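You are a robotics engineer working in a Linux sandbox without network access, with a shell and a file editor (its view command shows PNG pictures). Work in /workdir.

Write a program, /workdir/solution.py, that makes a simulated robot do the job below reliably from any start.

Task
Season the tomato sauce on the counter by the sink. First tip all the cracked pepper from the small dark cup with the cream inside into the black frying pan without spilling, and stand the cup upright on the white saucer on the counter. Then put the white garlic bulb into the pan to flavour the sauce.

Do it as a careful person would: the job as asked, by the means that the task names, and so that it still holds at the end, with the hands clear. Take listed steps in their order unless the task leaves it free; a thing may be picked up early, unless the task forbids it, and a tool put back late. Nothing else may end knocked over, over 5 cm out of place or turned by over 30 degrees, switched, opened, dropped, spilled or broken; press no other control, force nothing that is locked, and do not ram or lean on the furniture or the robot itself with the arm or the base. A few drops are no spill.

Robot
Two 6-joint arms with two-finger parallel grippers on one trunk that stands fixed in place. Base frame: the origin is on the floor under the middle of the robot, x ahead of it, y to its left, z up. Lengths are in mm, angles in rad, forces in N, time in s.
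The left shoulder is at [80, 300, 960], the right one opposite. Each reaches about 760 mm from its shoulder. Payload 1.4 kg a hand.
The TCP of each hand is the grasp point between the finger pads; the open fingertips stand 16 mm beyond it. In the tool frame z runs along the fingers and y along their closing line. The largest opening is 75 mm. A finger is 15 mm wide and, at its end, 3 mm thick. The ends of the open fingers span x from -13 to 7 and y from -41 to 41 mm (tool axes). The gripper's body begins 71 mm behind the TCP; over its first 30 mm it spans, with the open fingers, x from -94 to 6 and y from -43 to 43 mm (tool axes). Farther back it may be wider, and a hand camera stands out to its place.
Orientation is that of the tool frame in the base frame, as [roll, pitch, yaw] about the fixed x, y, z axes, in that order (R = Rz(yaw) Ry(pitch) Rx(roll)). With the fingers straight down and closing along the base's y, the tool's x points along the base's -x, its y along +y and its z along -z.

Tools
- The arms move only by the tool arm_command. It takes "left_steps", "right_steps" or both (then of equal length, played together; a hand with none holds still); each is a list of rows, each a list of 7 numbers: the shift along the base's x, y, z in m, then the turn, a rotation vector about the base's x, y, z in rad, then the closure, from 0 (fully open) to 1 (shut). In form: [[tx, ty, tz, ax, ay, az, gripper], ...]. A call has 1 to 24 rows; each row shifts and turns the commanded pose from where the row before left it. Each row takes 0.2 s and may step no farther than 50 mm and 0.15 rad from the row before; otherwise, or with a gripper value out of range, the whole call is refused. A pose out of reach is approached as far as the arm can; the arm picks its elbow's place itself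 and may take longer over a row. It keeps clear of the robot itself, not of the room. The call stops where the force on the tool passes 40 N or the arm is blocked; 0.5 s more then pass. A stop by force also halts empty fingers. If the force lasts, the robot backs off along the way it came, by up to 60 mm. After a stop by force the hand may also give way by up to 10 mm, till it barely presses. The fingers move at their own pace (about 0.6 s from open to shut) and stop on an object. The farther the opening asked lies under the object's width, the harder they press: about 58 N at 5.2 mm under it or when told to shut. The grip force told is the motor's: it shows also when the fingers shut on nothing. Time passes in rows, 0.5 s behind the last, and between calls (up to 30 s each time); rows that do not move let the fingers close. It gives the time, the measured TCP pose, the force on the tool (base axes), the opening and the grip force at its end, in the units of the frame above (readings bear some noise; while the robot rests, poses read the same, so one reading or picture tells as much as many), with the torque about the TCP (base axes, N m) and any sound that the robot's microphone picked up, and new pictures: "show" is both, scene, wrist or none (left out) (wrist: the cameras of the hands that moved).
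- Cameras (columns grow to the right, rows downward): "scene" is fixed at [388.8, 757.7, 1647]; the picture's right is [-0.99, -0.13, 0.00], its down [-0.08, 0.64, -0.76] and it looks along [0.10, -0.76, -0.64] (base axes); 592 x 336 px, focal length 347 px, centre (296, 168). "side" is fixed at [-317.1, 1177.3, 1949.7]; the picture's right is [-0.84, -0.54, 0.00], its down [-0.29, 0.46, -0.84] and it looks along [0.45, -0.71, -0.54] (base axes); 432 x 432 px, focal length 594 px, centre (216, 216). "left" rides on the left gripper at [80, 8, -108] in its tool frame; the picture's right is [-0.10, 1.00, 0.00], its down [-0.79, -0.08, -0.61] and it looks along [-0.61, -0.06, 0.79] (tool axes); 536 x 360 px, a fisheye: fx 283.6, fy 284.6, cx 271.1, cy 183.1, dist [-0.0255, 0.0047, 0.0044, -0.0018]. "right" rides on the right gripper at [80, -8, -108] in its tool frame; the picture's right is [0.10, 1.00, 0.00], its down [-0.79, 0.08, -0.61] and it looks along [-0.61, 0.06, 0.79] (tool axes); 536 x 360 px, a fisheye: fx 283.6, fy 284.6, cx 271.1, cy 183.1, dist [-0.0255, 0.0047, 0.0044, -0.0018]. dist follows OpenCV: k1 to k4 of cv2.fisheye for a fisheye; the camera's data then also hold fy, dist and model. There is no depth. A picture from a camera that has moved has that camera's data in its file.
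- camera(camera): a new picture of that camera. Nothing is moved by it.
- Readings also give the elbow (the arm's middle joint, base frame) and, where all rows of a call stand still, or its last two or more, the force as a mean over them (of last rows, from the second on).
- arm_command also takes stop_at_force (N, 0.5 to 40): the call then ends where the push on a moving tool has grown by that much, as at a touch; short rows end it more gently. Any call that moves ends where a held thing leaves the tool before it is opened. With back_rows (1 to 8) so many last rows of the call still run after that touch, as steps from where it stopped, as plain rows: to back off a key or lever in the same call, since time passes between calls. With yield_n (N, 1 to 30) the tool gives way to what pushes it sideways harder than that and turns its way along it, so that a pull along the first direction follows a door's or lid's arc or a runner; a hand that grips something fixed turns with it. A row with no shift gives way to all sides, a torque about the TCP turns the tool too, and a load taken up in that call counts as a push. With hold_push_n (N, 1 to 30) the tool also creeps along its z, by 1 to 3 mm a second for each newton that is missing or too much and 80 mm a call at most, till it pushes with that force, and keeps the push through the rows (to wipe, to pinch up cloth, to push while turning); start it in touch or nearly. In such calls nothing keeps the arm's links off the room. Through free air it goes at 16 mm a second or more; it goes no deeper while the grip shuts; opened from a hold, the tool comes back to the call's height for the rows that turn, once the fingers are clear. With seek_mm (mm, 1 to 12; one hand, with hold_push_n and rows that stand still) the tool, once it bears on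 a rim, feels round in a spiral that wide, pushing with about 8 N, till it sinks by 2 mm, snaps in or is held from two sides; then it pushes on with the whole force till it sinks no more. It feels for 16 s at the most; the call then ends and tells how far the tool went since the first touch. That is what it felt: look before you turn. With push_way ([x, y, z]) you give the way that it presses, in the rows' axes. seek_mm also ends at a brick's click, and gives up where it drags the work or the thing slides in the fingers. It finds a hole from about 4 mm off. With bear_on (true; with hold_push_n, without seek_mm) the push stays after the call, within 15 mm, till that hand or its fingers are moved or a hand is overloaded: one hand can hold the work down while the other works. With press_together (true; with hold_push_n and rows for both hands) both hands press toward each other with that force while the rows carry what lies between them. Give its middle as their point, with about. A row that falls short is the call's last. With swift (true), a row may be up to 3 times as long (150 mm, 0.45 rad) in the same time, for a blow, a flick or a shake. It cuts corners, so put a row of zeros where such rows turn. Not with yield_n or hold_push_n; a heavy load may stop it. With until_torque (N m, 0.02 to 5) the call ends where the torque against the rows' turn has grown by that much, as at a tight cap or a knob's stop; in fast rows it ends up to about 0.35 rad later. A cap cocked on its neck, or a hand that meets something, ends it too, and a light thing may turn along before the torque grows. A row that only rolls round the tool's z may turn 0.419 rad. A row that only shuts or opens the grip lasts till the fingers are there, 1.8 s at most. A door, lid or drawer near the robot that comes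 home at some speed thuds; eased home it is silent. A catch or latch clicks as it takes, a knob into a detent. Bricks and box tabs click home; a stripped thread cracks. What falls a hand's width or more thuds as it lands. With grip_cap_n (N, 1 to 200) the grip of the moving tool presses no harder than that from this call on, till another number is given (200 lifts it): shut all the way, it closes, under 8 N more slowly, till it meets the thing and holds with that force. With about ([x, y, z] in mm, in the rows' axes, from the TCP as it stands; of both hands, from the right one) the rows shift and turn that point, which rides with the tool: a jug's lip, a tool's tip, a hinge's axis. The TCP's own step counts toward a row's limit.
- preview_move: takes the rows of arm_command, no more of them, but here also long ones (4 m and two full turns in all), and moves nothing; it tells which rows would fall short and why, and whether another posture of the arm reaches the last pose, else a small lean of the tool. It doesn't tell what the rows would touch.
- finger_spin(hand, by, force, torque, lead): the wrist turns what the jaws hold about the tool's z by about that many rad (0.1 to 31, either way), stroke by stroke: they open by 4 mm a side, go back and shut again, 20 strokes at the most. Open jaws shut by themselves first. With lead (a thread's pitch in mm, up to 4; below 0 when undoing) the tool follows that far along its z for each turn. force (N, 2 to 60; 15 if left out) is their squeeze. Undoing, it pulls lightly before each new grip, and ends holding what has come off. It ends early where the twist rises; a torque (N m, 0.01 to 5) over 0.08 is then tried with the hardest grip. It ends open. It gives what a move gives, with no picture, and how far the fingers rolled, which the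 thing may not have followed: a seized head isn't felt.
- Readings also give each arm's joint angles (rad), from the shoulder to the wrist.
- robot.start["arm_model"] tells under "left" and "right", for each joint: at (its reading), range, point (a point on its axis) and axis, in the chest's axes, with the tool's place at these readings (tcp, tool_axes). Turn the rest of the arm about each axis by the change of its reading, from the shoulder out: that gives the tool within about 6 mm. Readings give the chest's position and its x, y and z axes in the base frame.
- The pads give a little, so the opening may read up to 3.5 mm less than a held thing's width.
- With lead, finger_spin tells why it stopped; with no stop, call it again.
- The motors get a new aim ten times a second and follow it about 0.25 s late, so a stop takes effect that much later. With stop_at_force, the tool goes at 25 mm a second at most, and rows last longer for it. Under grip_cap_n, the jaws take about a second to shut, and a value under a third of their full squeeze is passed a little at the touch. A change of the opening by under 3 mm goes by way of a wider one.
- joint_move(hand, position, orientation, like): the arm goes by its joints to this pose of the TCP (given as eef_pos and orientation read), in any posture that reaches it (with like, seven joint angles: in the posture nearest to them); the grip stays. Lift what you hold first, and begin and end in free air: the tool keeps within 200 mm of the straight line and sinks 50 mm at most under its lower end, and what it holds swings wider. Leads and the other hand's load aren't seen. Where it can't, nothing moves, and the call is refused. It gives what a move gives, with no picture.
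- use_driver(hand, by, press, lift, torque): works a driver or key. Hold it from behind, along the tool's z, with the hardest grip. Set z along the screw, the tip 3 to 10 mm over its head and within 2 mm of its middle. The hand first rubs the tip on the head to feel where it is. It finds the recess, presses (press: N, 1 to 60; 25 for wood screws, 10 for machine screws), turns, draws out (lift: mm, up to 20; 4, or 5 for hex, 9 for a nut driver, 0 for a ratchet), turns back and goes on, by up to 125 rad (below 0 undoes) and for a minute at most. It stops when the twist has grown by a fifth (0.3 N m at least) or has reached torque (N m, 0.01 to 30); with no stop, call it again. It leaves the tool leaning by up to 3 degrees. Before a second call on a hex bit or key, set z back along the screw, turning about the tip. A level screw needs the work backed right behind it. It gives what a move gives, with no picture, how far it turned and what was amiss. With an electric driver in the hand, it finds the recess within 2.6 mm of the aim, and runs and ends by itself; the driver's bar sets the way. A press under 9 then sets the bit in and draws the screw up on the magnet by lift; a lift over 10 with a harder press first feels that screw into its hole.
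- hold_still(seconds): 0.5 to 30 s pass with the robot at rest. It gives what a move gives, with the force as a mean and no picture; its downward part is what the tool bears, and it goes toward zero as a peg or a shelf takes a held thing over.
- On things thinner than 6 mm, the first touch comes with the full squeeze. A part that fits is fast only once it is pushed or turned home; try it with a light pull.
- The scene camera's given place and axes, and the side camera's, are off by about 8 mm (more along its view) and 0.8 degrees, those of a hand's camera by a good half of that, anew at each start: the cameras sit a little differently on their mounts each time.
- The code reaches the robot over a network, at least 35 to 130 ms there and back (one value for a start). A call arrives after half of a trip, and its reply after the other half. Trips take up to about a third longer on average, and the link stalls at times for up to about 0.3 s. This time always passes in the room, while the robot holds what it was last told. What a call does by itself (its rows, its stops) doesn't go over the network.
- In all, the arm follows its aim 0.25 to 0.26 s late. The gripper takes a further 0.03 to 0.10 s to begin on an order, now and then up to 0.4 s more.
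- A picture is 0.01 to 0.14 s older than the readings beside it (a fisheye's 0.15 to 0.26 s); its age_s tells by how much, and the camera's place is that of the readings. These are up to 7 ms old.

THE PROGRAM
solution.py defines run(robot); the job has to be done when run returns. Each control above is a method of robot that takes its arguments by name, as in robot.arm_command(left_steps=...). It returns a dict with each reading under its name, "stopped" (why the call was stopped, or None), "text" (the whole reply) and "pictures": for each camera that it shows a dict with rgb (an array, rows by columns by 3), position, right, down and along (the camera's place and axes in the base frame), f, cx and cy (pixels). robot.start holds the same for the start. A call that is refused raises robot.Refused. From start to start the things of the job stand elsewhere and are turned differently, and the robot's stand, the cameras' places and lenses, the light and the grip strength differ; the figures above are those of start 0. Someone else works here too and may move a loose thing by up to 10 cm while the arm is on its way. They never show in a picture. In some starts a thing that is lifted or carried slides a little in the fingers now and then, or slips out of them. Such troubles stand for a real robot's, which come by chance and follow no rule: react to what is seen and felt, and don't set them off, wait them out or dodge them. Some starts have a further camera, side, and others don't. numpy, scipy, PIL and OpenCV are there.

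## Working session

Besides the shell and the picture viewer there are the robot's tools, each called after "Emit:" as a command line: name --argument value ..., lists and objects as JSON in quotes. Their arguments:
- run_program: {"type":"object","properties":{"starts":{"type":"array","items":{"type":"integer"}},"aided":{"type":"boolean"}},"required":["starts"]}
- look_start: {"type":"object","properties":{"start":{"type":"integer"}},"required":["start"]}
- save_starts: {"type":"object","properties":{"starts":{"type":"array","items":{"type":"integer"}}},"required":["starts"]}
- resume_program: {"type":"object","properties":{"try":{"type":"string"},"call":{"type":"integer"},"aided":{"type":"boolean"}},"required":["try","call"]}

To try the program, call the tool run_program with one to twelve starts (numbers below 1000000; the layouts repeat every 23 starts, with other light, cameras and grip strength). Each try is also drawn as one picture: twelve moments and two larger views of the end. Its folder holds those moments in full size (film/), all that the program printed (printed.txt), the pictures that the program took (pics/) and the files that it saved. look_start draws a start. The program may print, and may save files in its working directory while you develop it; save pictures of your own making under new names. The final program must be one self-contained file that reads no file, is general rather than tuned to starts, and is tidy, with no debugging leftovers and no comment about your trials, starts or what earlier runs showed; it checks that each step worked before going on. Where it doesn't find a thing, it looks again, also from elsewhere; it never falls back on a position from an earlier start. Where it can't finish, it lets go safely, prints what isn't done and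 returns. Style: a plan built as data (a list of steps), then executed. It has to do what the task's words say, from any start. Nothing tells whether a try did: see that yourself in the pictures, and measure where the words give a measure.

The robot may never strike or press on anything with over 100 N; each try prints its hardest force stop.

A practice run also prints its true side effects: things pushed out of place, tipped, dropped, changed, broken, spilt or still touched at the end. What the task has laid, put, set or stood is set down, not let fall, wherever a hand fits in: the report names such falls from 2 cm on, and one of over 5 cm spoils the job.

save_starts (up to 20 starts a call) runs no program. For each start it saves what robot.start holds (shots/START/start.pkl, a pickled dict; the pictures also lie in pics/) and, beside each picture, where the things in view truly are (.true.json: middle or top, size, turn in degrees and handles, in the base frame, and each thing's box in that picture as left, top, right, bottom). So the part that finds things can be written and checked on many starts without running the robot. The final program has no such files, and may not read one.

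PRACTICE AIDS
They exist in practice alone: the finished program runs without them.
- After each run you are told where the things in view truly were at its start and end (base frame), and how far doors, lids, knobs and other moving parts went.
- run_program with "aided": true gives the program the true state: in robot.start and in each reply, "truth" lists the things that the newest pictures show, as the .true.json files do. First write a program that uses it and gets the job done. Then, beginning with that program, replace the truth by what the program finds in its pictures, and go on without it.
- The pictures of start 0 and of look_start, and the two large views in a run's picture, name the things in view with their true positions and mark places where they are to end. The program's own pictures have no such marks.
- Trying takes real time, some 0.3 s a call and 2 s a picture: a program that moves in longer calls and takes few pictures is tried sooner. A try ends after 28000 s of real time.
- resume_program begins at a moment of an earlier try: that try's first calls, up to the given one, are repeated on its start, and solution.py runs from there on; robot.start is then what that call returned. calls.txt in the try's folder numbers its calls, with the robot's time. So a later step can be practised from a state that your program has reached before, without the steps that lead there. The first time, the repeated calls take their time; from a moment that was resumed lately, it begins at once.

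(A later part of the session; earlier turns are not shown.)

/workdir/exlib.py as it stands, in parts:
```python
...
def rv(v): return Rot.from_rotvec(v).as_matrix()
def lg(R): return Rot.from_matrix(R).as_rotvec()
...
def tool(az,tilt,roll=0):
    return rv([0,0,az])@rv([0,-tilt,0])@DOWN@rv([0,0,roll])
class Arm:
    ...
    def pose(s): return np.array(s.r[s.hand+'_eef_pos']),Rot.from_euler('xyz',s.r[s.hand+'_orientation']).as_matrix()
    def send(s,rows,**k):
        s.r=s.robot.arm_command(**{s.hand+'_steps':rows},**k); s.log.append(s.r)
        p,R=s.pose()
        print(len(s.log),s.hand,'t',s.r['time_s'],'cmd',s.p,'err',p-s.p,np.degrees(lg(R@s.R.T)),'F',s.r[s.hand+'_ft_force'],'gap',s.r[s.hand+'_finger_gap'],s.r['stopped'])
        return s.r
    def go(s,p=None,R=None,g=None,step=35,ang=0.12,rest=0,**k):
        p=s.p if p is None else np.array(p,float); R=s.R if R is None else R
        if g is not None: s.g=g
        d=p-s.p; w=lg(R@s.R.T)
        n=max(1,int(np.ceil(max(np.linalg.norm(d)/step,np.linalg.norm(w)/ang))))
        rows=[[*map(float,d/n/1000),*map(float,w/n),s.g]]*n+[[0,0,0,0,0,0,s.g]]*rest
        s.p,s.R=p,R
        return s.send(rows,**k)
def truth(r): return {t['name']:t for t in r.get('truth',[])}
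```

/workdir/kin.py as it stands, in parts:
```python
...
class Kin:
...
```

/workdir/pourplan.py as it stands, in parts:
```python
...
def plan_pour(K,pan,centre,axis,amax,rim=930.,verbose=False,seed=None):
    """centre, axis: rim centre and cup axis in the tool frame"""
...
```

```bash
cd /workdir; grep -v "   cup" runs/004_start0/printed.txt | cut -c1-170 | head -60; python3 - <<'E'
import pickle
log=pickle.load(open('runs/004_start0/log.pkl','rb'))
base=set(log[0])
for i,r in enumerate(log):
    ex={k:r[k] for k in r if k not in base and 'allow' not in k and k!='taken'}
    if ex: print(i,ex)
E
python3 vis.py runs/004_start0 left 1.2 3 1,17
```

```text
1 left t 1.2 cmd [302.3 298.6 988.5] err [-0.9  0.5 -4.6] [-0.05  0.92  0.12] F [-1.7, 0.2, -3.2] gap 75.0 None
2 right t 2.3 cmd [ 306.3 -302.5  984.6] err [-1.8  0.1 -4.4] [0.   0.8  0.06] F [-1.6, 0.5, -2.4] gap 75.0 None
3 left t 3.9 cmd [400. 260. 975.] err [-1.6  1.7 -0.1] [-0.13 -0.39  0.19] F [-5.3, 1.2, -2.0] gap 75.0 None
4 left t 5.5 cmd [400. 260. 975.] err [-1.1  1.8 -0.4] [-0.23 -0.21  0.25] F [-4.6, 0.6, -2.1] gap 37.9 None
5 left t 7.0 cmd [400. 260. 975.] err [-0.7  1.6 -0.5] [-0.13 -0.39  0.19] F [-1.1, 1.5, 0.8] gap 0.0 None
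6 left t 8.2 cmd [400. 260. 975.] err [-1.4  1.7 -0.4] [-0.1  -0.11  0.14] F [-2.4, 1.2, -0.3] gap 44.9 None
7 right t 10.8 cmd [ 380. -280. 1040.] err [ 0.   0.3 -0.7] [-0.32  0.41 -0.08] F [3.1, -0.1, 1.4] gap 75.0 None
8 left t 12.8 cmd [ 480.  240. 1020.] err [ 0.3  1.9 -2.7] [0.01 0.54 0.53] F [1.1, 0.3, 0.4] gap 44.9 None
9 left t 14.5 cmd [640.93 215.63 972.  ] err [-0.83  1.27  2.6 ] [-0.03 -0.38  0.22] F [-8.1, 2.5, -1.7] gap 44.9 None
10 left t 15.3 cmd [641.6  214.61 969.92] err [-1.    1.59  2.48] [-0.2  -0.48  0.23] F [-12.8, 1.8, -4.4] gap 44.9 None
11 left t 16.1 cmd [641.86 214.16 969.6 ] err [-1.06  1.74  1.4 ] [-0.32 -0.52  0.15] F [-7.1, 0.6, -1.8] gap 44.9 None
   settled [-0.13  0.27 -1.  ] [-0.16 -0.07 -0.07]
12 left t 17.4 cmd [641.86 214.16 909.6 ] err [0.64 0.74 8.5 ] [-0.2  -0.54  0.27] F [1.8, 0.2, 2.1] gap 44.9 None
13 left t 18.2 cmd [640.61 214.74 904.72] err [0.89 0.16 7.08] [-0.13 -0.51  0.4 ] F [1.9, 0.6, 1.4] gap 44.9 None
   settled [ 0.57 -0.73 -0.2 ] [0.07 0.01 0.15]
15 left t 20.2 cmd [640.61 214.74 904.72] err [ 1.09 -0.24  6.68] [-0.15 -0.62  0.12] F [0.9, 0.3, 2.4] gap 6.1 None
16 left t 21.8 cmd [640.61 214.74 974.72] err [ -5.61   1.06 -19.12] [ 0.34  2.49 -0.11] F [-6.9, 0.9, -5.2] gap 5.7 None
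125 125 [ 0.53  0.77  1.71 -1.26  0.71 -1.94] [   0.   -0. 1018.] 17
116 116 [ 0.54  0.76  1.73 -1.14  0.73 -1.89] [ -1.   1. 986.] 14
107 107 [ 0.54  0.76  1.71 -1.05  0.76 -1.77] [ -1.   1. 965.] 8
97 98 [ 0.55  0.75  1.67 -0.94  0.8  -1.64] [ -2.   1. 955.] 3
88 88 [ 0.55  0.74  1.62 -0.81  0.84 -1.5 ] [ -2.   2. 955.] 3
79 79 [ 0.55  0.73  1.55 -0.66  0.89 -1.36] [ -3.   2. 958.] 8
70 70 [ 0.56  0.72  1.46 -0.5   0.94 -1.22] [ -3.   3. 966.] 13
61 61 [ 0.56  0.72  1.36 -0.33  1.02 -1.08] [ -4.   3. 973.] 18
52 52 [ 0.57  0.73  1.25 -0.16  1.09 -0.95] [ -7.   6. 981.] 22
42 43 [ 0.57  0.74  1.15  0.02  1.18 -0.83] [-13.  11. 987.] 25
33 33 [ 0.57  0.74  1.07  0.22  1.26 -0.72] [-25.  20. 993.] 26
24 24 [ 0.57  0.72  1.01  0.42  1.32 -0.62] [-42.  34. 998.] 22
15 15 [ 0.55  0.69  0.98  0.61  1.36 -0.51] [ -62.   47. 1002.] 12
6 6 [ 0.53  0.69  0.96  0.72  1.33 -0.38] [ -71.   50. 1005.] 1
17 left t 24.2 cmd [ 544.03   -9.32 1001.91] err [ 43.97 102.52 -20.41] [-1.78  2.47 21.82] F [-1.5, 0.1, 0.1] gap 0.0 stopped in row 8 (left hand): the held thing left t
18 left t 25.8 cmd [ 559.39  -25.03 1010.7 ] err [ 46.91 106.43 -28.3 ] [-4.95  2.69 22.15] F [7.3, -2.0, 1.2] gap 0.0 None
19 left t 27.4 cmd [ 579.93  -51.33 1017.47] err [ 46.47 107.63 -17.07] [-8.59  3.36 21.05] F [0.4, 0.4, -0.3] gap 0.0 None
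20 left t 28.9 cmd [ 594.7   -73.9  1022.58] err [ 46.3  107.4  -10.08] [-11.68   4.59  19.32] F [-0.3, 0.4, 1.5] gap 0.0 None
21 left t 30.5 cmd [ 601.21  -88.92 1026.45] err [ 45.99 106.12  -9.85] [-13.79   6.41  16.78] F [0.9, -0.6, 1.8] gap 0.0 None
23 left t 32.1 cmd [ 600.65  -97.78 1029.  ] err [ 44.35 103.08 -10.2 ] [-15.19   8.11  14.09] F [-0.2, -0.4, 1.1] gap 0.0 None
25 left t 33.8 cmd [ 594.7  -102.13 1029.95] err [ 45.1  103.23  -9.95] [-16.63   9.6   11.51] F [-0.7, -0.5, 2.5] gap 0.0 None
27 left t 35.4 cmd [ 585.55 -103.6  1029.03] err [ 45.15 103.5  -10.73] [-17.36  11.     8.58] F [-0.8, 0.2, 1.8] gap 0.0 None
29 left t 37.0 cmd [ 575.24 -103.65 1026.09] err [ 44.86 102.95 -13.89] [-18.03  12.28   5.32] F [-1.7, 0.4, 2.6] gap 0.0 None
31 left t 38.7 cmd [ 564.2  -102.38 1026.59] err [ 45.8  102.88 -11.39] [-18.32  13.04   2.25] F [0.6, -0.4, 2.5] gap 0.0 None
33 left t 40.3 cmd [ 552.87 -100.27 1027.62] err [ 45.33 103.47 -17.52] [-17.48  14.39  -0.97] F [-1.6, 0.1, 2.1] gap 0.0 None
35 left t 41.3 cmd [ 541.82  -97.29 1036.42] err [ 55.28  99.99 -24.82] [-16.33  22.95  -1.72] F [-4.2, -0.6, 2.3] gap 0.0 None
37 left t 42.2 cmd [ 531.4   -93.56 1054.44] err [ 66.1   95.86 -41.64] [-15.45  32.8   -2.86] F [-2.0, 0.3, 1.6] gap 0.0 None
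39 left t 43.0 cmd [ 523.16  -88.82 1081.35] err [ 73.84  90.32 -68.15] [-12.    41.31  -4.71] F [-5.6, 2.1, 2.4] gap 0.0 None
time_s: 43.0
left_eef_pos: [597.0, 1.5, 1013.2]
left_orientation: [1.281, 0.129, 0.23]
left_ft_force: [-5.6, 2.1, 2.4]
left_torque: [0.02, 0.13, -0.01]
left_finger_gap: 0.0
left_grip_force: 43.6
left_joint angles: [0.33, 0.942, 0.0, 1.653, -1.506, 0.658, -1.042]
left_elbow: [280.9, 224.1, 1115.0]
left hand out of reach, approached as far as the arm can: row 1 (row 1: joint 4 at its end (1 is at the shoulder); short by 7.0 mm and 0.052 rad)
right_eef_pos: [379.7, -279.7, 1039.0]
right_orientation: [3.138, 0.69, -2.344]
right_ft_force: [-0.3, 0.5, 0.4]
right_torque: [-0.02, -0.02, 0.01]
right_finger_gap: 75.0
4 {'left_mean force': [-5.07, 0.96, -2.23], 'right_mean force': [-0.12, -0.24, -1.74]}
5 {'left_mean force': [0.18, 0.49, 0.25], 'right_mean force': [0.24, -0.13, -1.74]}
6 {'left_mean force': [-2.38, 0.71, -0.97], 'right_mean force': [0.11, -0.31, -1.94]}
15 {'left_mean force': [1.18, 0.22, 2.15], 'right_mean force': [2.22, 0.13, 1.3]}
17 {'stopped in row 8 (left hand)': 'the held thing left the tool; the commanded pose is now the measured one'}
18 {'left_mean force': [9.0, -2.57, 2.1], 'right_mean force': [0.23, 0.13, 0.06]}
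19 {'left_mean force': [0.2, 0.33, 0.95], 'right_mean force': [0.62, -0.24, 0.03]}
20 {'left_mean force': [-1.03, 1.06, 2.14], 'right_mean force': [-0.21, 0.29, 0.06]}
21 {'left_mean force': [1.05, -0.61, 3.04], 'right_mean force': [0.1, 0.33, -0.19]}
23 {'left_mean force': [0.59, -0.62, 2.73], 'right_mean force': [-0.09, 0.2, -0.15]}
25 {'left_mean force': [0.6, -1.21, 3.29], 'right_mean force': [-0.18, 0.35, 0.14]}
27 {'left_mean force': [1.01, -1.25, 1.92], 'right_mean force': [0.09, 0.35, 0.32]}
29 {'left_mean force': [-2.21, -0.03, 2.86], 'right_mean force': [0.18, 0.35, -0.12]}
31 {'left_mean force': [-0.16, -0.83, 1.95], 'right_mean force': [0.35, 0.07, -0.13]}
33 {'left_mean force': [-2.71, -0.46, 2.31], 'right_mean force': [0.12, 0.24, -0.04]}
35 {'left hand out of reach, approached as far as the arm can': 'row 2 (row 2: joint 4 at its end (1 is at the shoulder); short by 4.0 mm and 0.035 rad)'}
37 {'left hand out of reach, approached as far as the arm can': 'row 1 (row 1: joint 4 at its end (1 is at the shoulder); short by 4.0 mm and 0.035 rad)'}
39 {'left hand out of reach, approached as far as the arm can': 'row 1 (row 1: joint 4 at its end (1 is at the shoulder); short by 7.0 mm and 0.052 rad)'}
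55 {'left hand out of reach, approached as far as the arm can': 'row 2 (row 2: the arm is stretched; short by 6.0 mm and 0.052 rad)'}
56 {'left hand out of reach, approached as far as the arm can': 'row 2 (row 2: the arm is stretched; short by 4.0 mm and 0.052 rad)'}
58 {'left_mean force': [-1.35, -0.16, 1.9], 'right_mean force': [0.04, 0.33, 0.18]}
59 {'left_mean force': [-0.2, -0.2, 2.7], 'right_mean force': [0.15, 0.12, 0.28]}
60 {'left_mean force': [0.07, -0.24, 2.67], 'right_mean force': [0.17, 0.05, 0.1]}
61 {'left_mean force': [0.08, 0.41, 4.57], 'right_mean force': [-0.12, 0.17, 0.27]}
62 {'left_mean force': [-0.55, 0.34, 6.67], 'right_mean force': [-0.08, 0.09, -0.02]}
63 {'left_mean force': [-0.87, 0.82, 8.14], 'right_mean force': [0.24, 0.07, 0.1]}
64 {'left_mean force': [-3.11, 1.45, 10.39], 'right_mean force': [-0.17, 0.26, 0.02]}
65 {'left_mean force': [-4.77, 0.87, 12.14], 'right_mean force': [0.13, 0.25, -0.17]}
66 {'left_mean force': [-4.97, -0.95, 12.47], 'right_mean force': [-0.25, 0.14, -0.08]}
68 {'left hand out of reach, approached as far as the arm can': 'row 4 (row 4: joint 4 at its end (1 is at the shoulder); short by 7.0 mm and 0.052 rad)'}
```

View /workdir/v/a.png

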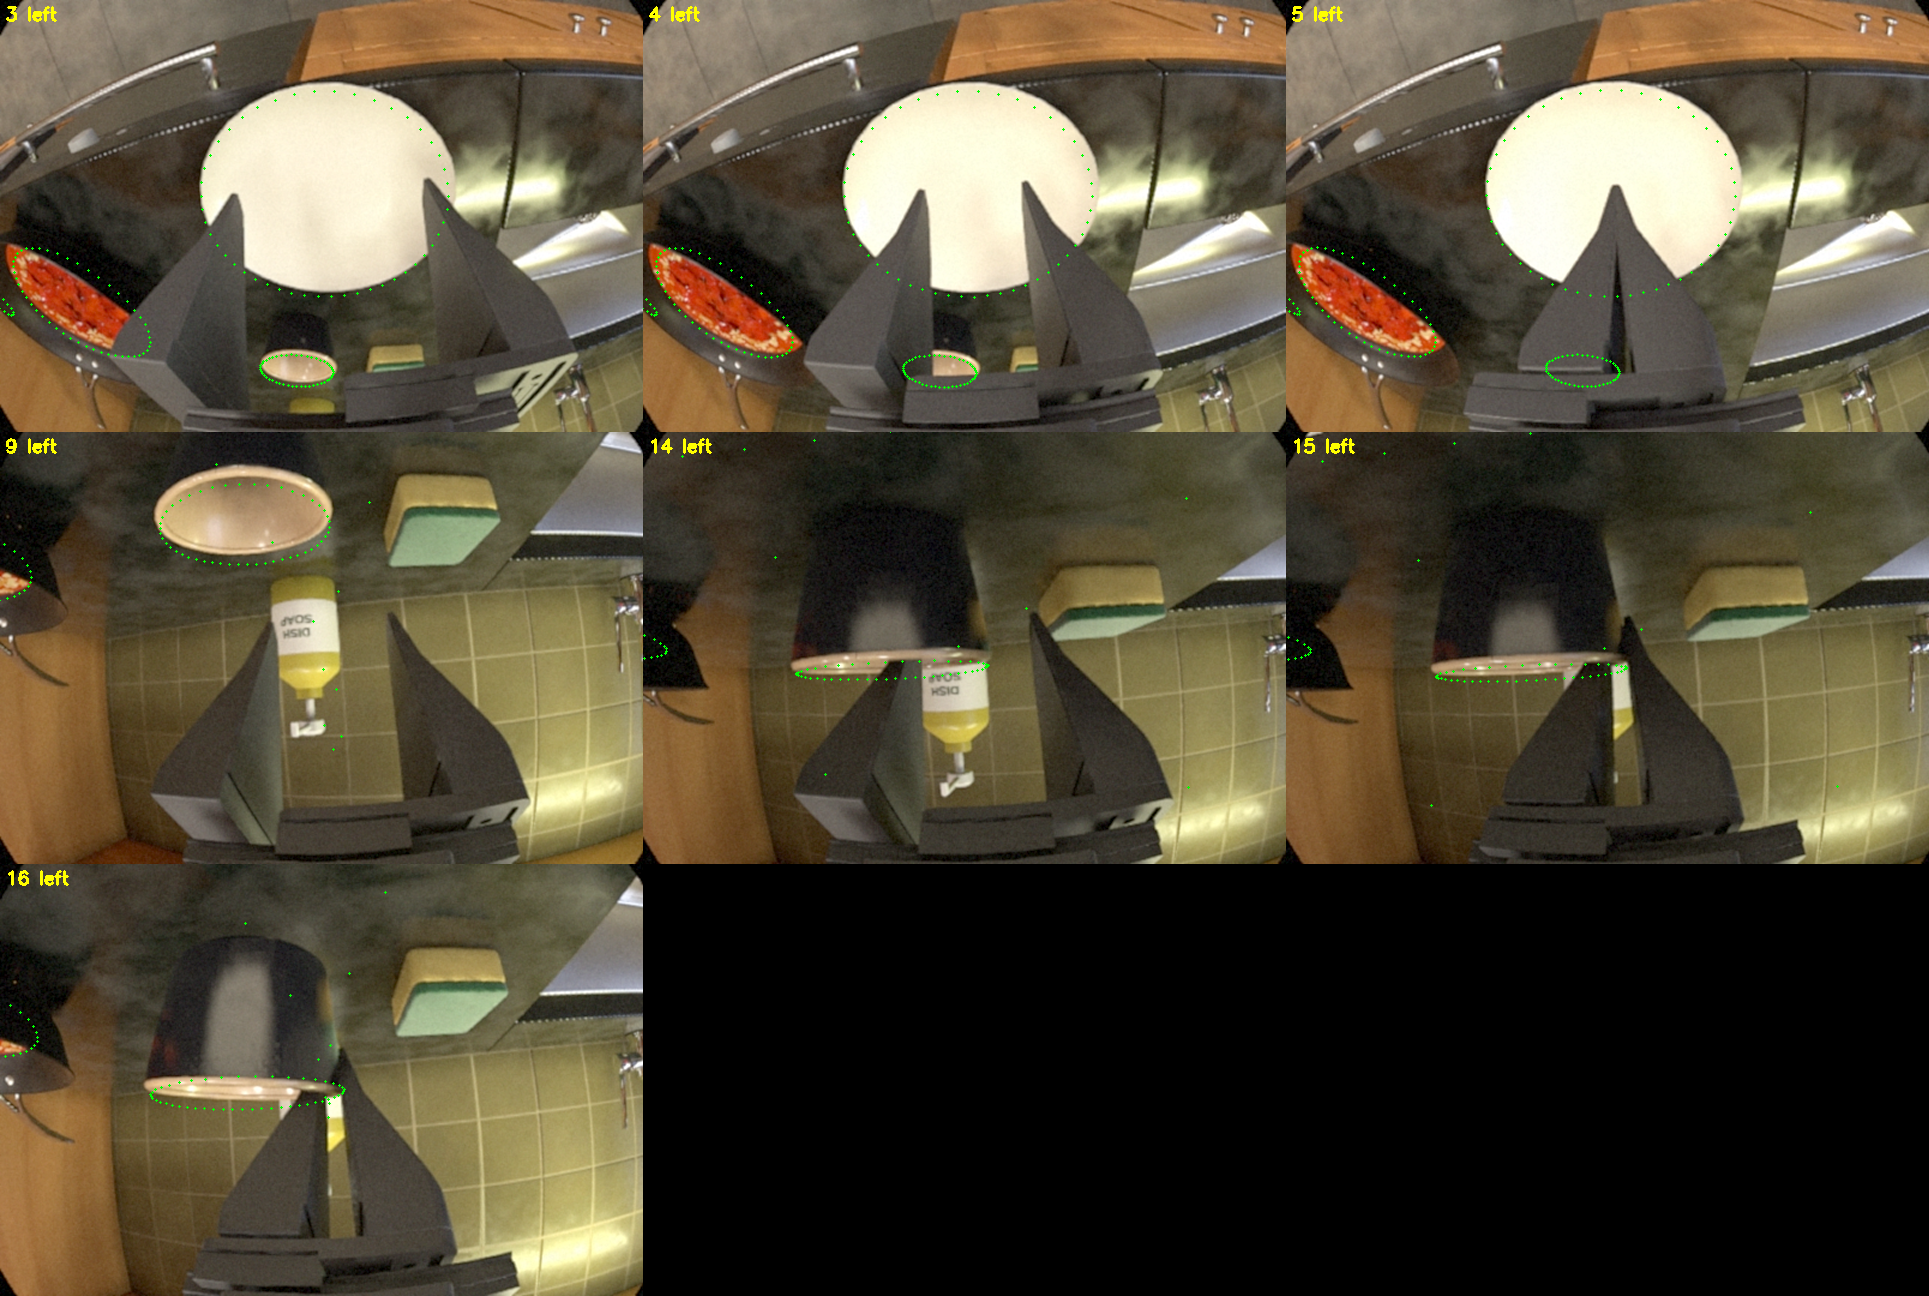

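```bash
cd /workdir; grep -A1 -E "^(13|15|16|17|18) left" runs/004_start0/printed.txt | cut -c1-270; sed -n 14,19p runs/004_start0/calls.txt; python3 - <<'E'
import pickle
log=pickle.load(open('runs/004_start0/log.pkl','rb'))
for i in (5,15,16,17): print({k:v for k,v in log[i].items() if k.startswith('left')})
E
```

```text
13 left t 18.2 cmd [640.61 214.74 904.72] err [0.89 0.16 7.08] [-0.13 -0.51  0.4 ] F [1.9, 0.6, 1.4] gap 44.9 None
   settled [ 0.57 -0.73 -0.2 ] [0.07 0.01 0.15]
--
15 left t 20.2 cmd [640.61 214.74 904.72] err [ 1.09 -0.24  6.68] [-0.15 -0.62  0.12] F [0.9, 0.3, 2.4] gap 6.1 None
   cup {'name': 'pepper cup', 'centre': [636.0, 181.0, 895.0], 'size': [78.0, 76.0, 51.0], 'yaw': 169.0, 'tilt': 0, 'foot_top_z': [870.0, 921.0]}
16 left t 21.8 cmd [640.61 214.74 974.72] err [ -5.61   1.06 -19.12] [ 0.34  2.49 -0.11] F [-6.9, 0.9, -5.2] gap 5.7 None
   cup {'name': 'pepper cup', 'centre': [628.0, 184.0, 936.0], 'size': [78.0, 76.0, 51.0], 'yaw': 169.0, 'tilt': 5, 'foot_top_z': [906.0, 966.0]}
--
17 left t 24.2 cmd [ 544.03   -9.32 1001.91] err [ 43.97 102.52 -20.41] [-1.78  2.47 21.82] F [-1.5, 0.1, 0.1] gap 0.0 stopped in row 8 (left hand): the held thing left the tool; the commanded pose is now the measured one
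   cup {'name': 'pepper cup', 'centre': [634.0, 179.0, 895.0], 'size': [78.0, 76.0, 51.0], 'yaw': 172.0, 'tilt': 0, 'foot_top_z': [870.0, 921.0]}
18 left t 25.8 cmd [ 559.39  -25.03 1010.7 ] err [ 46.91 106.43 -28.3 ] [-4.95  2.69 22.15] F [7.3, -2.0, 1.2] gap 0.0 None
   cup {'name': 'pepper cup', 'centre': [634.0, 179.0, 895.0], 'size': [78.0, 76.0, 51.0], 'yaw': 172.0, 'tilt': 0, 'foot_top_z': [870.0, 921.0]}
14 18.3 s camera
15 20.2 s arm_command
16 21.8 s arm_command
17 24.2 s arm_command
18 25.8 s arm_command
19 27.4 s arm_command
{'left_eef_pos': [399.3, 261.6, 974.5], 'left_orientation': [-3.14, 0.007, 3.045], 'left_ft_force': [-1.1, 1.5, 0.8], 'left_mean force': [0.18, 0.49, 0.25], 'left_torque': [0.01, 0.02, -0.02], 'left_finger_gap': 0.0, 'left_grip_force': 44.0, 'left_joint angles': [0.11, 0.438, 0.0, 1.309, 1.388, 1.569, 0.014], 'left_elbow': [191.0, 285.9, 1199.2], "left joints allow a turn about the tool's z of": [2.094, -2.094]}
{'left_eef_pos': [641.7, 214.5, 911.4], 'left_orientation': [3.14, 0.787, 2.988], 'left_ft_force': [0.9, 0.3, 2.4], 'left_mean force': [1.18, 0.22, 2.15], 'left_torque': [-0.11, 0.14, -0.02], 'left_finger_gap': 6.1, 'left_grip_force': 58.2, 'left_joint angles': [0.145, 0.749, 0.0, 1.225, 0.379, 1.566, -0.005], 'left_elbow': [258.0, 271.1, 1152.9], "left joints allow a turn about the tool's z of": [2.094, -2.094]}
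{'left_eef_pos': [635.0, 215.8, 955.6], 'left_orientation': [3.14, 0.732, 2.984], 'left_ft_force': [-6.9, 0.9, -5.2], 'left_torque': [-0.01, -0.07, -0.01], 'left_finger_gap': 5.7, 'left_grip_force': 58.0, 'left_joint angles': [0.145, 0.759, 0.0, 1.002, 0.649, 1.564, -0.009], 'left_elbow': [260.1, 271.2, 1151.9], "left joints allow a turn about the tool's z of": [2.094, -2.094]}
{'left_eef_pos': [588.0, 93.2, 981.5], 'left_orientation': [3.073, 0.778, 2.51], 'left_ft_force': [-1.5, 0.1, 0.1], 'left_torque': [0.02, 0.02, -0.04], 'left_finger_gap': 0.0, 'left_grip_force': 43.6, 'left_joint angles': [0.351, 0.644, 0.0, 1.117, 0.607, 1.442, -0.201], 'left_elbow': [228.0, 238.9, 1170.8], "left joints allow a turn about the tool's z of": [1.745, -2.269]}
```

```bash
cd /workdir; python3 - <<'E'
s=open('exlib.py').read()
s=s.replace("        return s.r\n    def go","        if s.r['stopped'] or 'out of reach' in s.r['text']: s.p,s.R=p,R; print('   RESYNC')\n        return s.r\n    def go")
open('exlib.py','w').write(s)
E
cat > ex.py <<'E'
def run(robot):
    log=[]
    try:
        T=truth(robot.start); cup=np.array(T['pepper cup']['centre']); gar=np.array(T['garlic bulb']['centre'])
        pan=np.array(T['frying pan']['centre'][:2])+[-100,70]; sau=np.array(T['saucer']['centre'])
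        L=Arm(robot,'left',log); Rr=Arm(robot,'right',log); K=Kin(robot.start,'left')
        def cam(c): log.append(robot.camera(camera=c))
        def settle(A,p,R,n=2):
            for i in range(n):
                pp,RR=A.pose(); A.go(A.p+0.8*(p-pp),rv(0.8*lg(R@RR.T))@A.R)
            pp,RR=A.pose(); print('   settled',pp-p,np.degrees(lg(RR@R.T)))
        def pc(): 
            T.update(truth(log[-1])); t=T['pepper cup']; p,R=L.pose()
            print('   cup',t['centre'],t['tilt'],'in tool',R.T@(t['centre']-p),{k:v for k,v in t.items() if k not in('name','centre','size','yaw','tilt','foot_top_z')})
        L.go(L.p+[0,0,100],g=0.4); Rr.go(Rr.p+[0,0,100])
        Rr.go([380,-280,1040],tool(0.8,0.7),rest=1,show='wrist')
        az=-0.15; R=tool(az,np.radians(45)); side=rv([0,0,az])@[0,1,0]
        L.go([480,240,1020],R)
        a=R.T@[0,0,1]
        path=plan_pour(K,pan,10*a+[0,-34,0],a,np.radians(125))
        for attempt in range(3):
            for k in range(2):
                g=np.array([*T['pepper cup']['centre'][:2],912])+33*side
                L.go(g+[0,0,60],R,g=0.4,rest=1,show='wrist'); pc()
            settle(L,g+[0,0,60],R,1)
            L.go(L.p+[0,0,-60],step=15); settle(L,g,R,1); pc()
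            L.go(g=1,rest=4); pc()
            L.go(L.p+[0,0,70],step=15,show='wrist'); pc()
            if L.r['left_finger_gap']<1: continue
            L.go(*path[0],step=25,ang=0.08); pc()
            if L.r['left_finger_gap']>1: break
        for i,(p,Q) in enumerate(path):
            L.go(p+[0,0,10],Q,step=25,ang=0.08,rest=2); pc()
            if L.r['left_finger_gap']<1: return
            if i>=4: cam('right')
        cam('left'); cam('scene')
        for p,Q in path[::-1][1:]: L.go(p,Q)
        g=np.array([*T['saucer']['centre'][:2],920])+33*side
        L.go(g+[0,0,70],R,show='both'); pc()
        for i in range(8):
            L.go(L.p+[0,0,-45 if i==0 else -5],step=10,rest=2); pc()
        L.go(g=0.5,rest=3,show='wrist'); pc()
        L.go(L.p+[0,0,80],show='both'); pc()
        L.go([sau[0]+40,sau[1],1030],tool(0,0.35),show='wrist')
        Rr.go([480,-200,1060],tool(0.6,0.5),rest=1,show='wrist')
    finally:
        pickle.dump([robot.start]+log,open('log.pkl','wb'))
        print(' '*3000)
E
cat exlib.py kin.py pourplan.py ex.py > solution.py
```

```text
(no output)
```

Emit:
run_program --starts '[0,23,46]' --aided true

```text
start 0: the program ran to its end; ended at 73 s after 64 calls; force stops 0; side effects: none; picture: runs/005_start0/film.png
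truly, at the start (base frame, mm): pepper cup middle [636.0, 183.0, 895.0], turned 168.0 degrees; frying pan middle [655.0, -170.0, 928.0], turned -35.0 degrees; saucer middle [460.0, 248.0, 882.0], turned -94.0 degrees; garlic bulb middle [535.0, -310.0, 896.0], turned -90.0 degrees; dishwasher start button middle [412.0, -330.0, 751.0], slid to -0.0 (shut 0.0, open 2.0); dishwasher program dial middle [403.0, -50.0, 757.0], turned to 0.0 degrees (shut 0.0, open 240.0); dishwasher power button middle [412.0, 10.0, 751.0], slid to -0.0 (shut 0.0, open 2.0); lower oven mode dial middle [384.0, -629.0, 989.0], turned to 0.0 degrees (shut 0.0, open 270.0); sponge middle [750.0, 280.0, 886.0]
truly, at the end (base frame, mm): pepper cup middle [474.0, 248.0, 909.0], turned 172.0 degrees; frying pan middle [656.0, -173.0, 928.0], turned -33.0 degrees; saucer middle [460.0, 248.0, 882.0], turned -94.0 degrees; garlic bulb middle [535.0, -310.0, 896.0], turned -90.0 degrees; sponge middle [750.0, 280.0, 886.0]; dishwasher program dial middle [403.0, -50.0, 757.0], turned to 0.0 degrees (shut 0.0, open 240.0); dish soap pump middle [905.0, 130.0, 1045.0], slid to -0.0 (shut 0.0, open 13.0); lower oven mode dial middle [384.0, -629.0, 989.0], turned to 0.0 degrees (shut 0.0, open 270.0); dish soap bottle middle [915.0, 130.0, 941.0], turned -90.0 degrees
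truly, parts that move: dishwasher start button slides from 0 (shut) to 2 (open) mm: -0 at the start, -0 to -0 on the way, -0 at the end; dishwasher program dial turns from 0 (shut) to 240 (open) degrees: 0 at the start, 0 to 0 on the way, 0 at the end; dishwasher power button slides from 0 (shut) to 2 (open) mm: -0 at the start, -0 to -0 on the way, -0 at the end; lower oven mode dial turns from 0 (shut) to 270 (open) degrees: 0 at the start, 0 to 0 on the way, 0 at the end; dish soap pump slides from 0 (shut) to 13 (open) mm: -0 at the start, -0 to -0 on the way, -0 at the end

start 23: the program ran to its end; ended at 72 s after 64 calls; force stops 0; side effects: none; picture: runs/005_start23/film.png
truly, at the start (base frame, mm): pepper cup middle [636.0, 183.0, 895.0], turned 168.0 degrees; frying pan middle [655.0, -170.0, 928.0], turned -35.0 degrees; saucer middle [460.0, 248.0, 882.0], turned -94.0 degrees; garlic bulb middle [535.0, -310.0, 896.0], turned -90.0 degrees; dishwasher start button middle [412.0, -330.0, 751.0], slid to -0.0 (shut 0.0, open 2.0); dishwasher program dial middle [403.0, -50.0, 757.0], turned to 0.0 degrees (shut 0.0, open 240.0); dishwasher power button middle [412.0, 10.0, 751.0], slid to -0.0 (shut 0.0, open 2.0); lower oven mode dial middle [384.0, -629.0, 989.0], turned to 0.0 degrees (shut 0.0, open 270.0); sponge middle [750.0, 280.0, 886.0]
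truly, at the end (base frame, mm): pepper cup middle [472.0, 246.0, 909.0], turned 170.0 degrees; frying pan middle [656.0, -175.0, 928.0], turned -32.0 degrees; saucer middle [460.0, 248.0, 882.0], turned -94.0 degrees; garlic bulb middle [535.0, -310.0, 896.0], turned -90.0 degrees; sponge middle [750.0, 280.0, 886.0]; dish soap pump middle [905.0, 130.0, 1045.0], slid to -0.0 (shut 0.0, open 13.0); lower oven mode dial middle [384.0, -629.0, 989.0], turned to 0.0 degrees (shut 0.0, open 270.0); dish soap bottle middle [915.0, 130.0, 941.0], turned -90.0 degrees
truly, parts that move: dishwasher start button slides from 0 (shut) to 2 (open) mm: -0 at the start, -0 to -0 on the way, -0 at the end; dishwasher program dial turns from 0 (shut) to 240 (open) degrees: 0 at the start, 0 to 0 on the way, 0 at the end; dishwasher power button slides from 0 (shut) to 2 (open) mm: -0 at the start, -0 to -0 on the way, -0 at the end; lower oven mode dial turns from 0 (shut) to 270 (open) degrees: 0 at the start, 0 to 0 on the way, 0 at the end; dish soap pump slides from 0 (shut) to 13 (open) mm: -0 at the start, -0 to -0 on the way, -0 at the end

start 46: the program ran to its end; ended at 74 s after 64 calls; force stops 0; side effects: none; picture: runs/005_start46/film.png
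truly, at the start (base frame, mm): pepper cup middle [636.0, 183.0, 895.0], turned 168.0 degrees; frying pan middle [655.0, -170.0, 928.0], turned -35.0 degrees; saucer middle [460.0, 248.0, 882.0], turned -94.0 degrees; garlic bulb middle [535.0, -310.0, 896.0], turned -90.0 degrees; dishwasher start button middle [412.0, -330.0, 751.0], slid to -0.0 (shut 0.0, open 2.0); dishwasher program dial middle [403.0, -50.0, 757.0], turned to 0.0 degrees (shut 0.0, open 240.0); dishwasher power button middle [412.0, 10.0, 751.0], slid to -0.0 (shut 0.0, open 2.0); lower oven mode dial middle [384.0, -629.0, 989.0], turned to 0.0 degrees (shut 0.0, open 270.0); sponge middle [750.0, 280.0, 886.0]
truly, at the end (base frame, mm): pepper cup middle [475.0, 248.0, 909.0], turned 169.0 degrees; frying pan middle [655.0, -170.0, 928.0], turned -35.0 degrees; saucer middle [460.0, 248.0, 882.0], turned -94.0 degrees; garlic bulb middle [535.0, -310.0, 896.0], turned -90.0 degrees; sponge middle [750.0, 280.0, 886.0]; dishwasher program dial middle [403.0, -50.0, 757.0], turned to 0.0 degrees (shut 0.0, open 240.0); dish soap pump middle [905.0, 130.0, 1045.0], slid to -0.0 (shut 0.0, open 13.0); lower oven mode dial middle [384.0, -629.0, 989.0], turned to 0.0 degrees (shut 0.0, open 270.0); dish soap bottle middle [915.0, 130.0, 941.0], turned -90.0 degrees
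truly, parts that move: dishwasher start button slides from 0 (shut) to 2 (open) mm: -0 at the start, -0 to -0 on the way, -0 at the end; dishwasher program dial turns from 0 (shut) to 240 (open) degrees: 0 at the start, 0 to 0 on the way, 0 at the end; dishwasher power button slides from 0 (shut) to 2 (open) mm: -0 at the start, -0 to -0 on the way, -0 at the end; lower oven mode dial turns from 0 (shut) to 270 (open) degrees: 0 at the start, 0 to 0 on the way, 0 at the end; dish soap pump slides from 0 (shut) to 13 (open) mm: -0 at the start, -0 to -0 on the way, -0 at the end
```

```bash
cd /workdir; cut -c1-170 runs/005_start0/printed.txt | awk '/^   cup/{printf " |%s\n",$0;next}{printf "%s%s",(NR>1?"":""),$0}' | sed 's/  */ /g' | cut -c1-330; python3 vis.py runs/005_start0 right 0.8 4 1,99 x
```

```text
1 left t 1.2 cmd [302.3 298.6 988.5] err [-0.5 0.3 -4.8] [-0.05 0.8 0. ] F [-0.7, 0.5, -2.2] gap 45.0 None2 right t 2.4 cmd [ 306.3 -302.5 984.6] err [-1.9 -0.3 -5.1] [ 0. 0.8 -0.06] F [-3.4, -0.1, -3.1] gap 75.0 None3 right t 4.9 cmd [ 380. -280. 1040.] err [ 0.7 0.7 -2.5] [-0.28 0.62 -0.1 ] F [1.6, 0.2, 1.4] gap 75.0 None4 lef
6 left t 10.0 cmd [640.93 215.63 972. ] err [-1.23 1.07 3.4 ] [-0.25 -0.17 0.2 ] F [-8.2, 1.1, -2.1] gap 45.0 None | cup [636.0, 183.0, 895.0] 0 in tool [ 56.26 -33.56 57.63] {}
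7 left t 10.9 cmd [641.92 214.77 969.28] err [-1.82 1.33 3.82] [-0.34 -0.09 0.32] F [4.3, -0.4, 3.2] gap 45.0 None settled [-0.83 0.47 1.1 ] [-0.14 0.04 0.16]8 left t 12.3 cmd [641.92 214.77 909.28] err [0.58 0.63 9.02] [-0.44 -0.72 0.32] F [1.2, -0.2, 2.8] gap 45.0 None9 left t 13.1 cmd [640.66 214.96 904.24] err [0.84 0.94 7.6
10 left t 15.0 cmd [640.66 214.96 904.24] err [0.94 1.14 7.66] [-0.14 -0.73 0.18] F [-1.5, 1.4, 2.7] gap 6.0 None | cup [636.0, 182.0, 895.0] 0 in tool [ 12.12 -34.63 11.55] {}
11 left t 16.6 cmd [640.66 214.96 974.24] err [ -4.36 1.94 -14.04] [0.32 2.15 0.12] F [-6.0, 1.0, -4.2] gap 5.5 None | cup [630.0, 184.0, 940.0] 5 in tool [ 14.35 -33.57 14.04] {}
12 left t 19.4 cmd [ 544.03 -9.32 1001.91] err [-4.73 1.92 -8.11] [0.92 1.32 0.41] F [-5.2, 2.0, -3.2] gap 5.4 None | cup [512.0, -30.0, 966.0] 15 in tool [ 14.85 -37.71 19.65] {}
13 left t 20.6 cmd [ 544.03 -9.32 1011.91] err [-3.73 1.62 -7.11] [0.97 1.11 0.21] F [-4.7, 1.6, -2.8] gap 5.4 None | cup [513.0, -30.0, 977.0] 15 in tool [ 14.89 -37.62 19.46] {}
14 left t 22.1 cmd [ 559.39 -25.03 1020.7 ] err [-4.79 4.63 -6. ] [0.91 2. 0.28] F [-1.0, 1.4, -1.2] gap 5.4 None | cup [532.0, -38.0, 984.0] 23 in tool [ 14.2 -34.65 19. ] {}
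15 left t 23.7 cmd [ 579.93 -51.33 1027.47] err [-2.53 5.63 -4.57] [0.95 1.32 0.82] F [0.2, -0.1, 0.3] gap 5.4 None | cup [559.0, -62.0, 991.0] 33 in tool [ 12.99 -33.7 17.82] {}
16 left t 25.3 cmd [ 594.7 -73.9 1032.58] err [-2.8 5.1 -5.68] [0.93 1.75 0.8 ] F [0.3, -1.1, 1.5] gap 5.4 None | cup [577.0, -85.0, 994.0] 41 in tool [ 12.23 -33.11 17.92] {}
17 left t 26.8 cmd [ 601.21 -88.92 1036.45] err [-2.51 4.22 -7.05] [1.13 1.84 0.7 ] F [0.0, -0.5, 0.8] gap 5.4 None | cup [587.0, -101.0, 997.0] 50 in tool [ 10.09 -32.2 17.71] {}
19 left t 28.5 cmd [ 600.65 -97.78 1039. ] err [ -3.05 1.88 -12.5 ] [1.14 2.67 0.52] F [-0.3, 0.2, 0.5] gap 5.4 None | cup [588.0, -113.0, 994.0] 58 in tool [ 7.89 -32.33 18.26] {}
21 left t 30.1 cmd [ 594.7 -102.13 1039.95] err [ -2.3 -0.27 -19.25] [1.67 3.24 0.4 ] F [2.7, -1.4, 0.3] gap 5.4 None | cup [586.0, -120.0, 988.0] 67 in tool [ 6.18 -31.78 19.29] {}
23 left t 31.8 cmd [ 585.55 -103.6 1039.03] err [ -1.55 -1.9 -21.83] [1.7 3.5 0.18] F [3.8, -2.9, -1.0] gap 5.4 None | cup [582.0, -123.0, 986.0] 76 in tool [ 5.19 -29.57 19.55] {}
25 left t 33.4 cmd [ 575.24 -103.65 1036.09] err [ -1.24 -1.95 -17.79] [1.16 3.36 0.29] F [2.5, -2.9, -1.8] gap 5.4 None | cup [576.0, -124.0, 990.0] 86 in tool [ 3.58 -27.04 19.98] {}
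27 left t 35.0 cmd [ 564.2 -102.38 1036.59] err [ -0.2 -1.62 -12.89] [1.23 3.02 0.22] F [3.1, -1.8, 0.9] gap 5.4 None | cup [571.0, -122.0, 999.0] 95 in tool [ 4. -24.05 19.72] {}
29 left t 36.7 cmd [ 552.87 -100.27 1037.62] err [-0.37 -2.33 -8.52] [ 0.99 3.01 -0.05] F [-0.2, -0.8, 0.7] gap 5.4 None | cup [563.0, -121.0, 1009.0] 105 in tool [ 3.98 -21.08 19.81] {}
31 left t 38.3 cmd [ 541.82 -97.29 1046.42] err [-0.02 -2.61 -8.82] [0.97 2.82 0.02] F [0.8, -0.6, 0.5] gap 5.4 None | cup [556.0, -119.0, 1023.0] 114 in tool [ 5.16 -18.19 20.54] {}
33 left t 39.9 cmd [ 531.4 -93.56 1064.44] err [ 1.2 -3.24 -11.74] [ 1.1 3.21 -0.24] F [0.8, -0.6, 0.3] gap 5.4 None | cup [549.0, -116.0, 1043.0] 123 in tool [ 6.23 -16.47 20.54] {}
35 left t 41.6 cmd [ 523.16 -88.82 1091.35] err [ 0.34 -3.68 -14.15] [ 1.5 3.37 -0.54] F [-1.5, 0.3, -1.2] gap 5.2 None | cup [541.0, -113.0, 1074.0] 131 in tool [ 7.72 -14.16 21.83] {}
39 left t 43.0 cmd [ 531.4 -93.56 1054.44] err [-1.9 -2.84 -6.24] [ 0.7 1.21 -0.54] F [-3.0, 1.9, 1.8] gap 5.4 None40 left t 43.9 cmd [ 541.82 -97.29 1036.42] err [ -1.82 0.19 -14.12] [ 1.44 2.57 -0.31] F [-4.4, 3.1, -0.3] gap 5.4 None41 left t 44.9 cmd [ 552.87 -100.27 1027.62] err [ -1.67 1.97 -19.02] [ 1.28 2.78 -0.19] F [-3.
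53 left t 59.1 cmd [464.93 280.63 945. ] err [-5.13 -0.03 -2.4 ] [ 0.52 1.04 -0.03] F [-0.1, -0.1, 1.0] gap 5.4 None | cup [455.0, 249.0, 922.0] 8 in tool [ 14.15 -32.09 14.7 ] {}
54 left t 60.3 cmd [464.93 280.63 940. ] err [-5.33 -0.03 -3.3 ] [ 0.49 1.16 -0.07] F [0.4, -0.5, 0.2] gap 5.4 None | cup [455.0, 249.0, 916.0] 8 in tool [ 14.04 -32.05 14.97] {}
55 left t 61.5 cmd [464.93 280.63 935. ] err [-4.73 -0.03 -1.8 ] [ 0.4 0.83 -0.17] F [-0.4, 0.5, 0.7] gap 5.4 None | cup [456.0, 249.0, 913.0] 8 in tool [ 13.48 -31.97 14.86] {}
56 left t 62.6 cmd [464.93 280.63 930. ] err [-1.33 -0.33 2.6 ] [ 0.34 -0.09 -0.14] F [-0.9, -0.7, 2.7] gap 5.4 None | cup [459.0, 248.0, 912.0] 8 in tool [ 14.18 -32.75 14.67] {}
57 left t 63.8 cmd [464.93 280.63 925. ] err [ 1.27 -0.73 7.3 ] [ 0.09 -1.15 -0.17] F [0.7, -0.4, 4.1] gap 5.4 None | cup [462.0, 247.0, 913.0] 8 in tool [ 13.21 -33.24 13.89] {}
58 left t 65.0 cmd [464.93 280.63 920. ] err [ 5.07 -1.63 11.8 ] [-0.2 -2.21 -0.23] F [0.9, -0.4, 3.1] gap 5.4 None | cup [467.0, 246.0, 913.0] 9 in tool [ 12.31 -33.12 14.25] {}
59 left t 66.2 cmd [464.93 280.63 915. ] err [ 8.07 -2.33 16.1 ] [-0.45 -3.1 -0.3 ] F [-0.4, -0.4, 5.6] gap 5.4 None | cup [470.0, 245.0, 913.0] 9 in tool [ 12.01 -33.37 13.7 ] {}
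60 left t 67.3 cmd [464.93 280.63 910. ] err [11.07 -2.73 20.6 ] [-0.69 -4.05 -0.39] F [0.1, -0.8, 5.6] gap 5.4 None | cup [473.0, 244.0, 913.0] 9 in tool [ 11.8 -33.93 13.31] {}
61 left t 68.9 cmd [464.93 280.63 910. ] err [ 5.97 -2.53 9.3 ] [-0.55 -1.86 -0.19] F [1.4, -0.1, 2.8] gap 37.4 None | cup [476.0, 247.0, 909.0] 0 in tool [ 0.93 -29.91 14.28] {}
62 left t 70.1 cmd [464.93 280.63 990. ] err [-1.93 -1.83 -5.9 ] [-0.42 0.66 -0.14] F [-2.7, -0.4, -3.4] gap 37.4 None | cup [474.0, 248.0, 909.0] 0 in tool [ 41.62 -28.1 64.71] {}
63 left t 71.5 cmd [ 500. 248. 1030.] err [-0.4 0.2 4.2] [-0.03 -0.63 -0.04] F [-5.5, 1.2, -2.5] gap 37.4 None64 right t 73.1 cmd [ 480. -200. 1060.] err [-0.2 -0.1 2.6] [ 0.13 -0.33 0.39] F [-7.1, -1.0, -4.2] gap 75.0 None 
```

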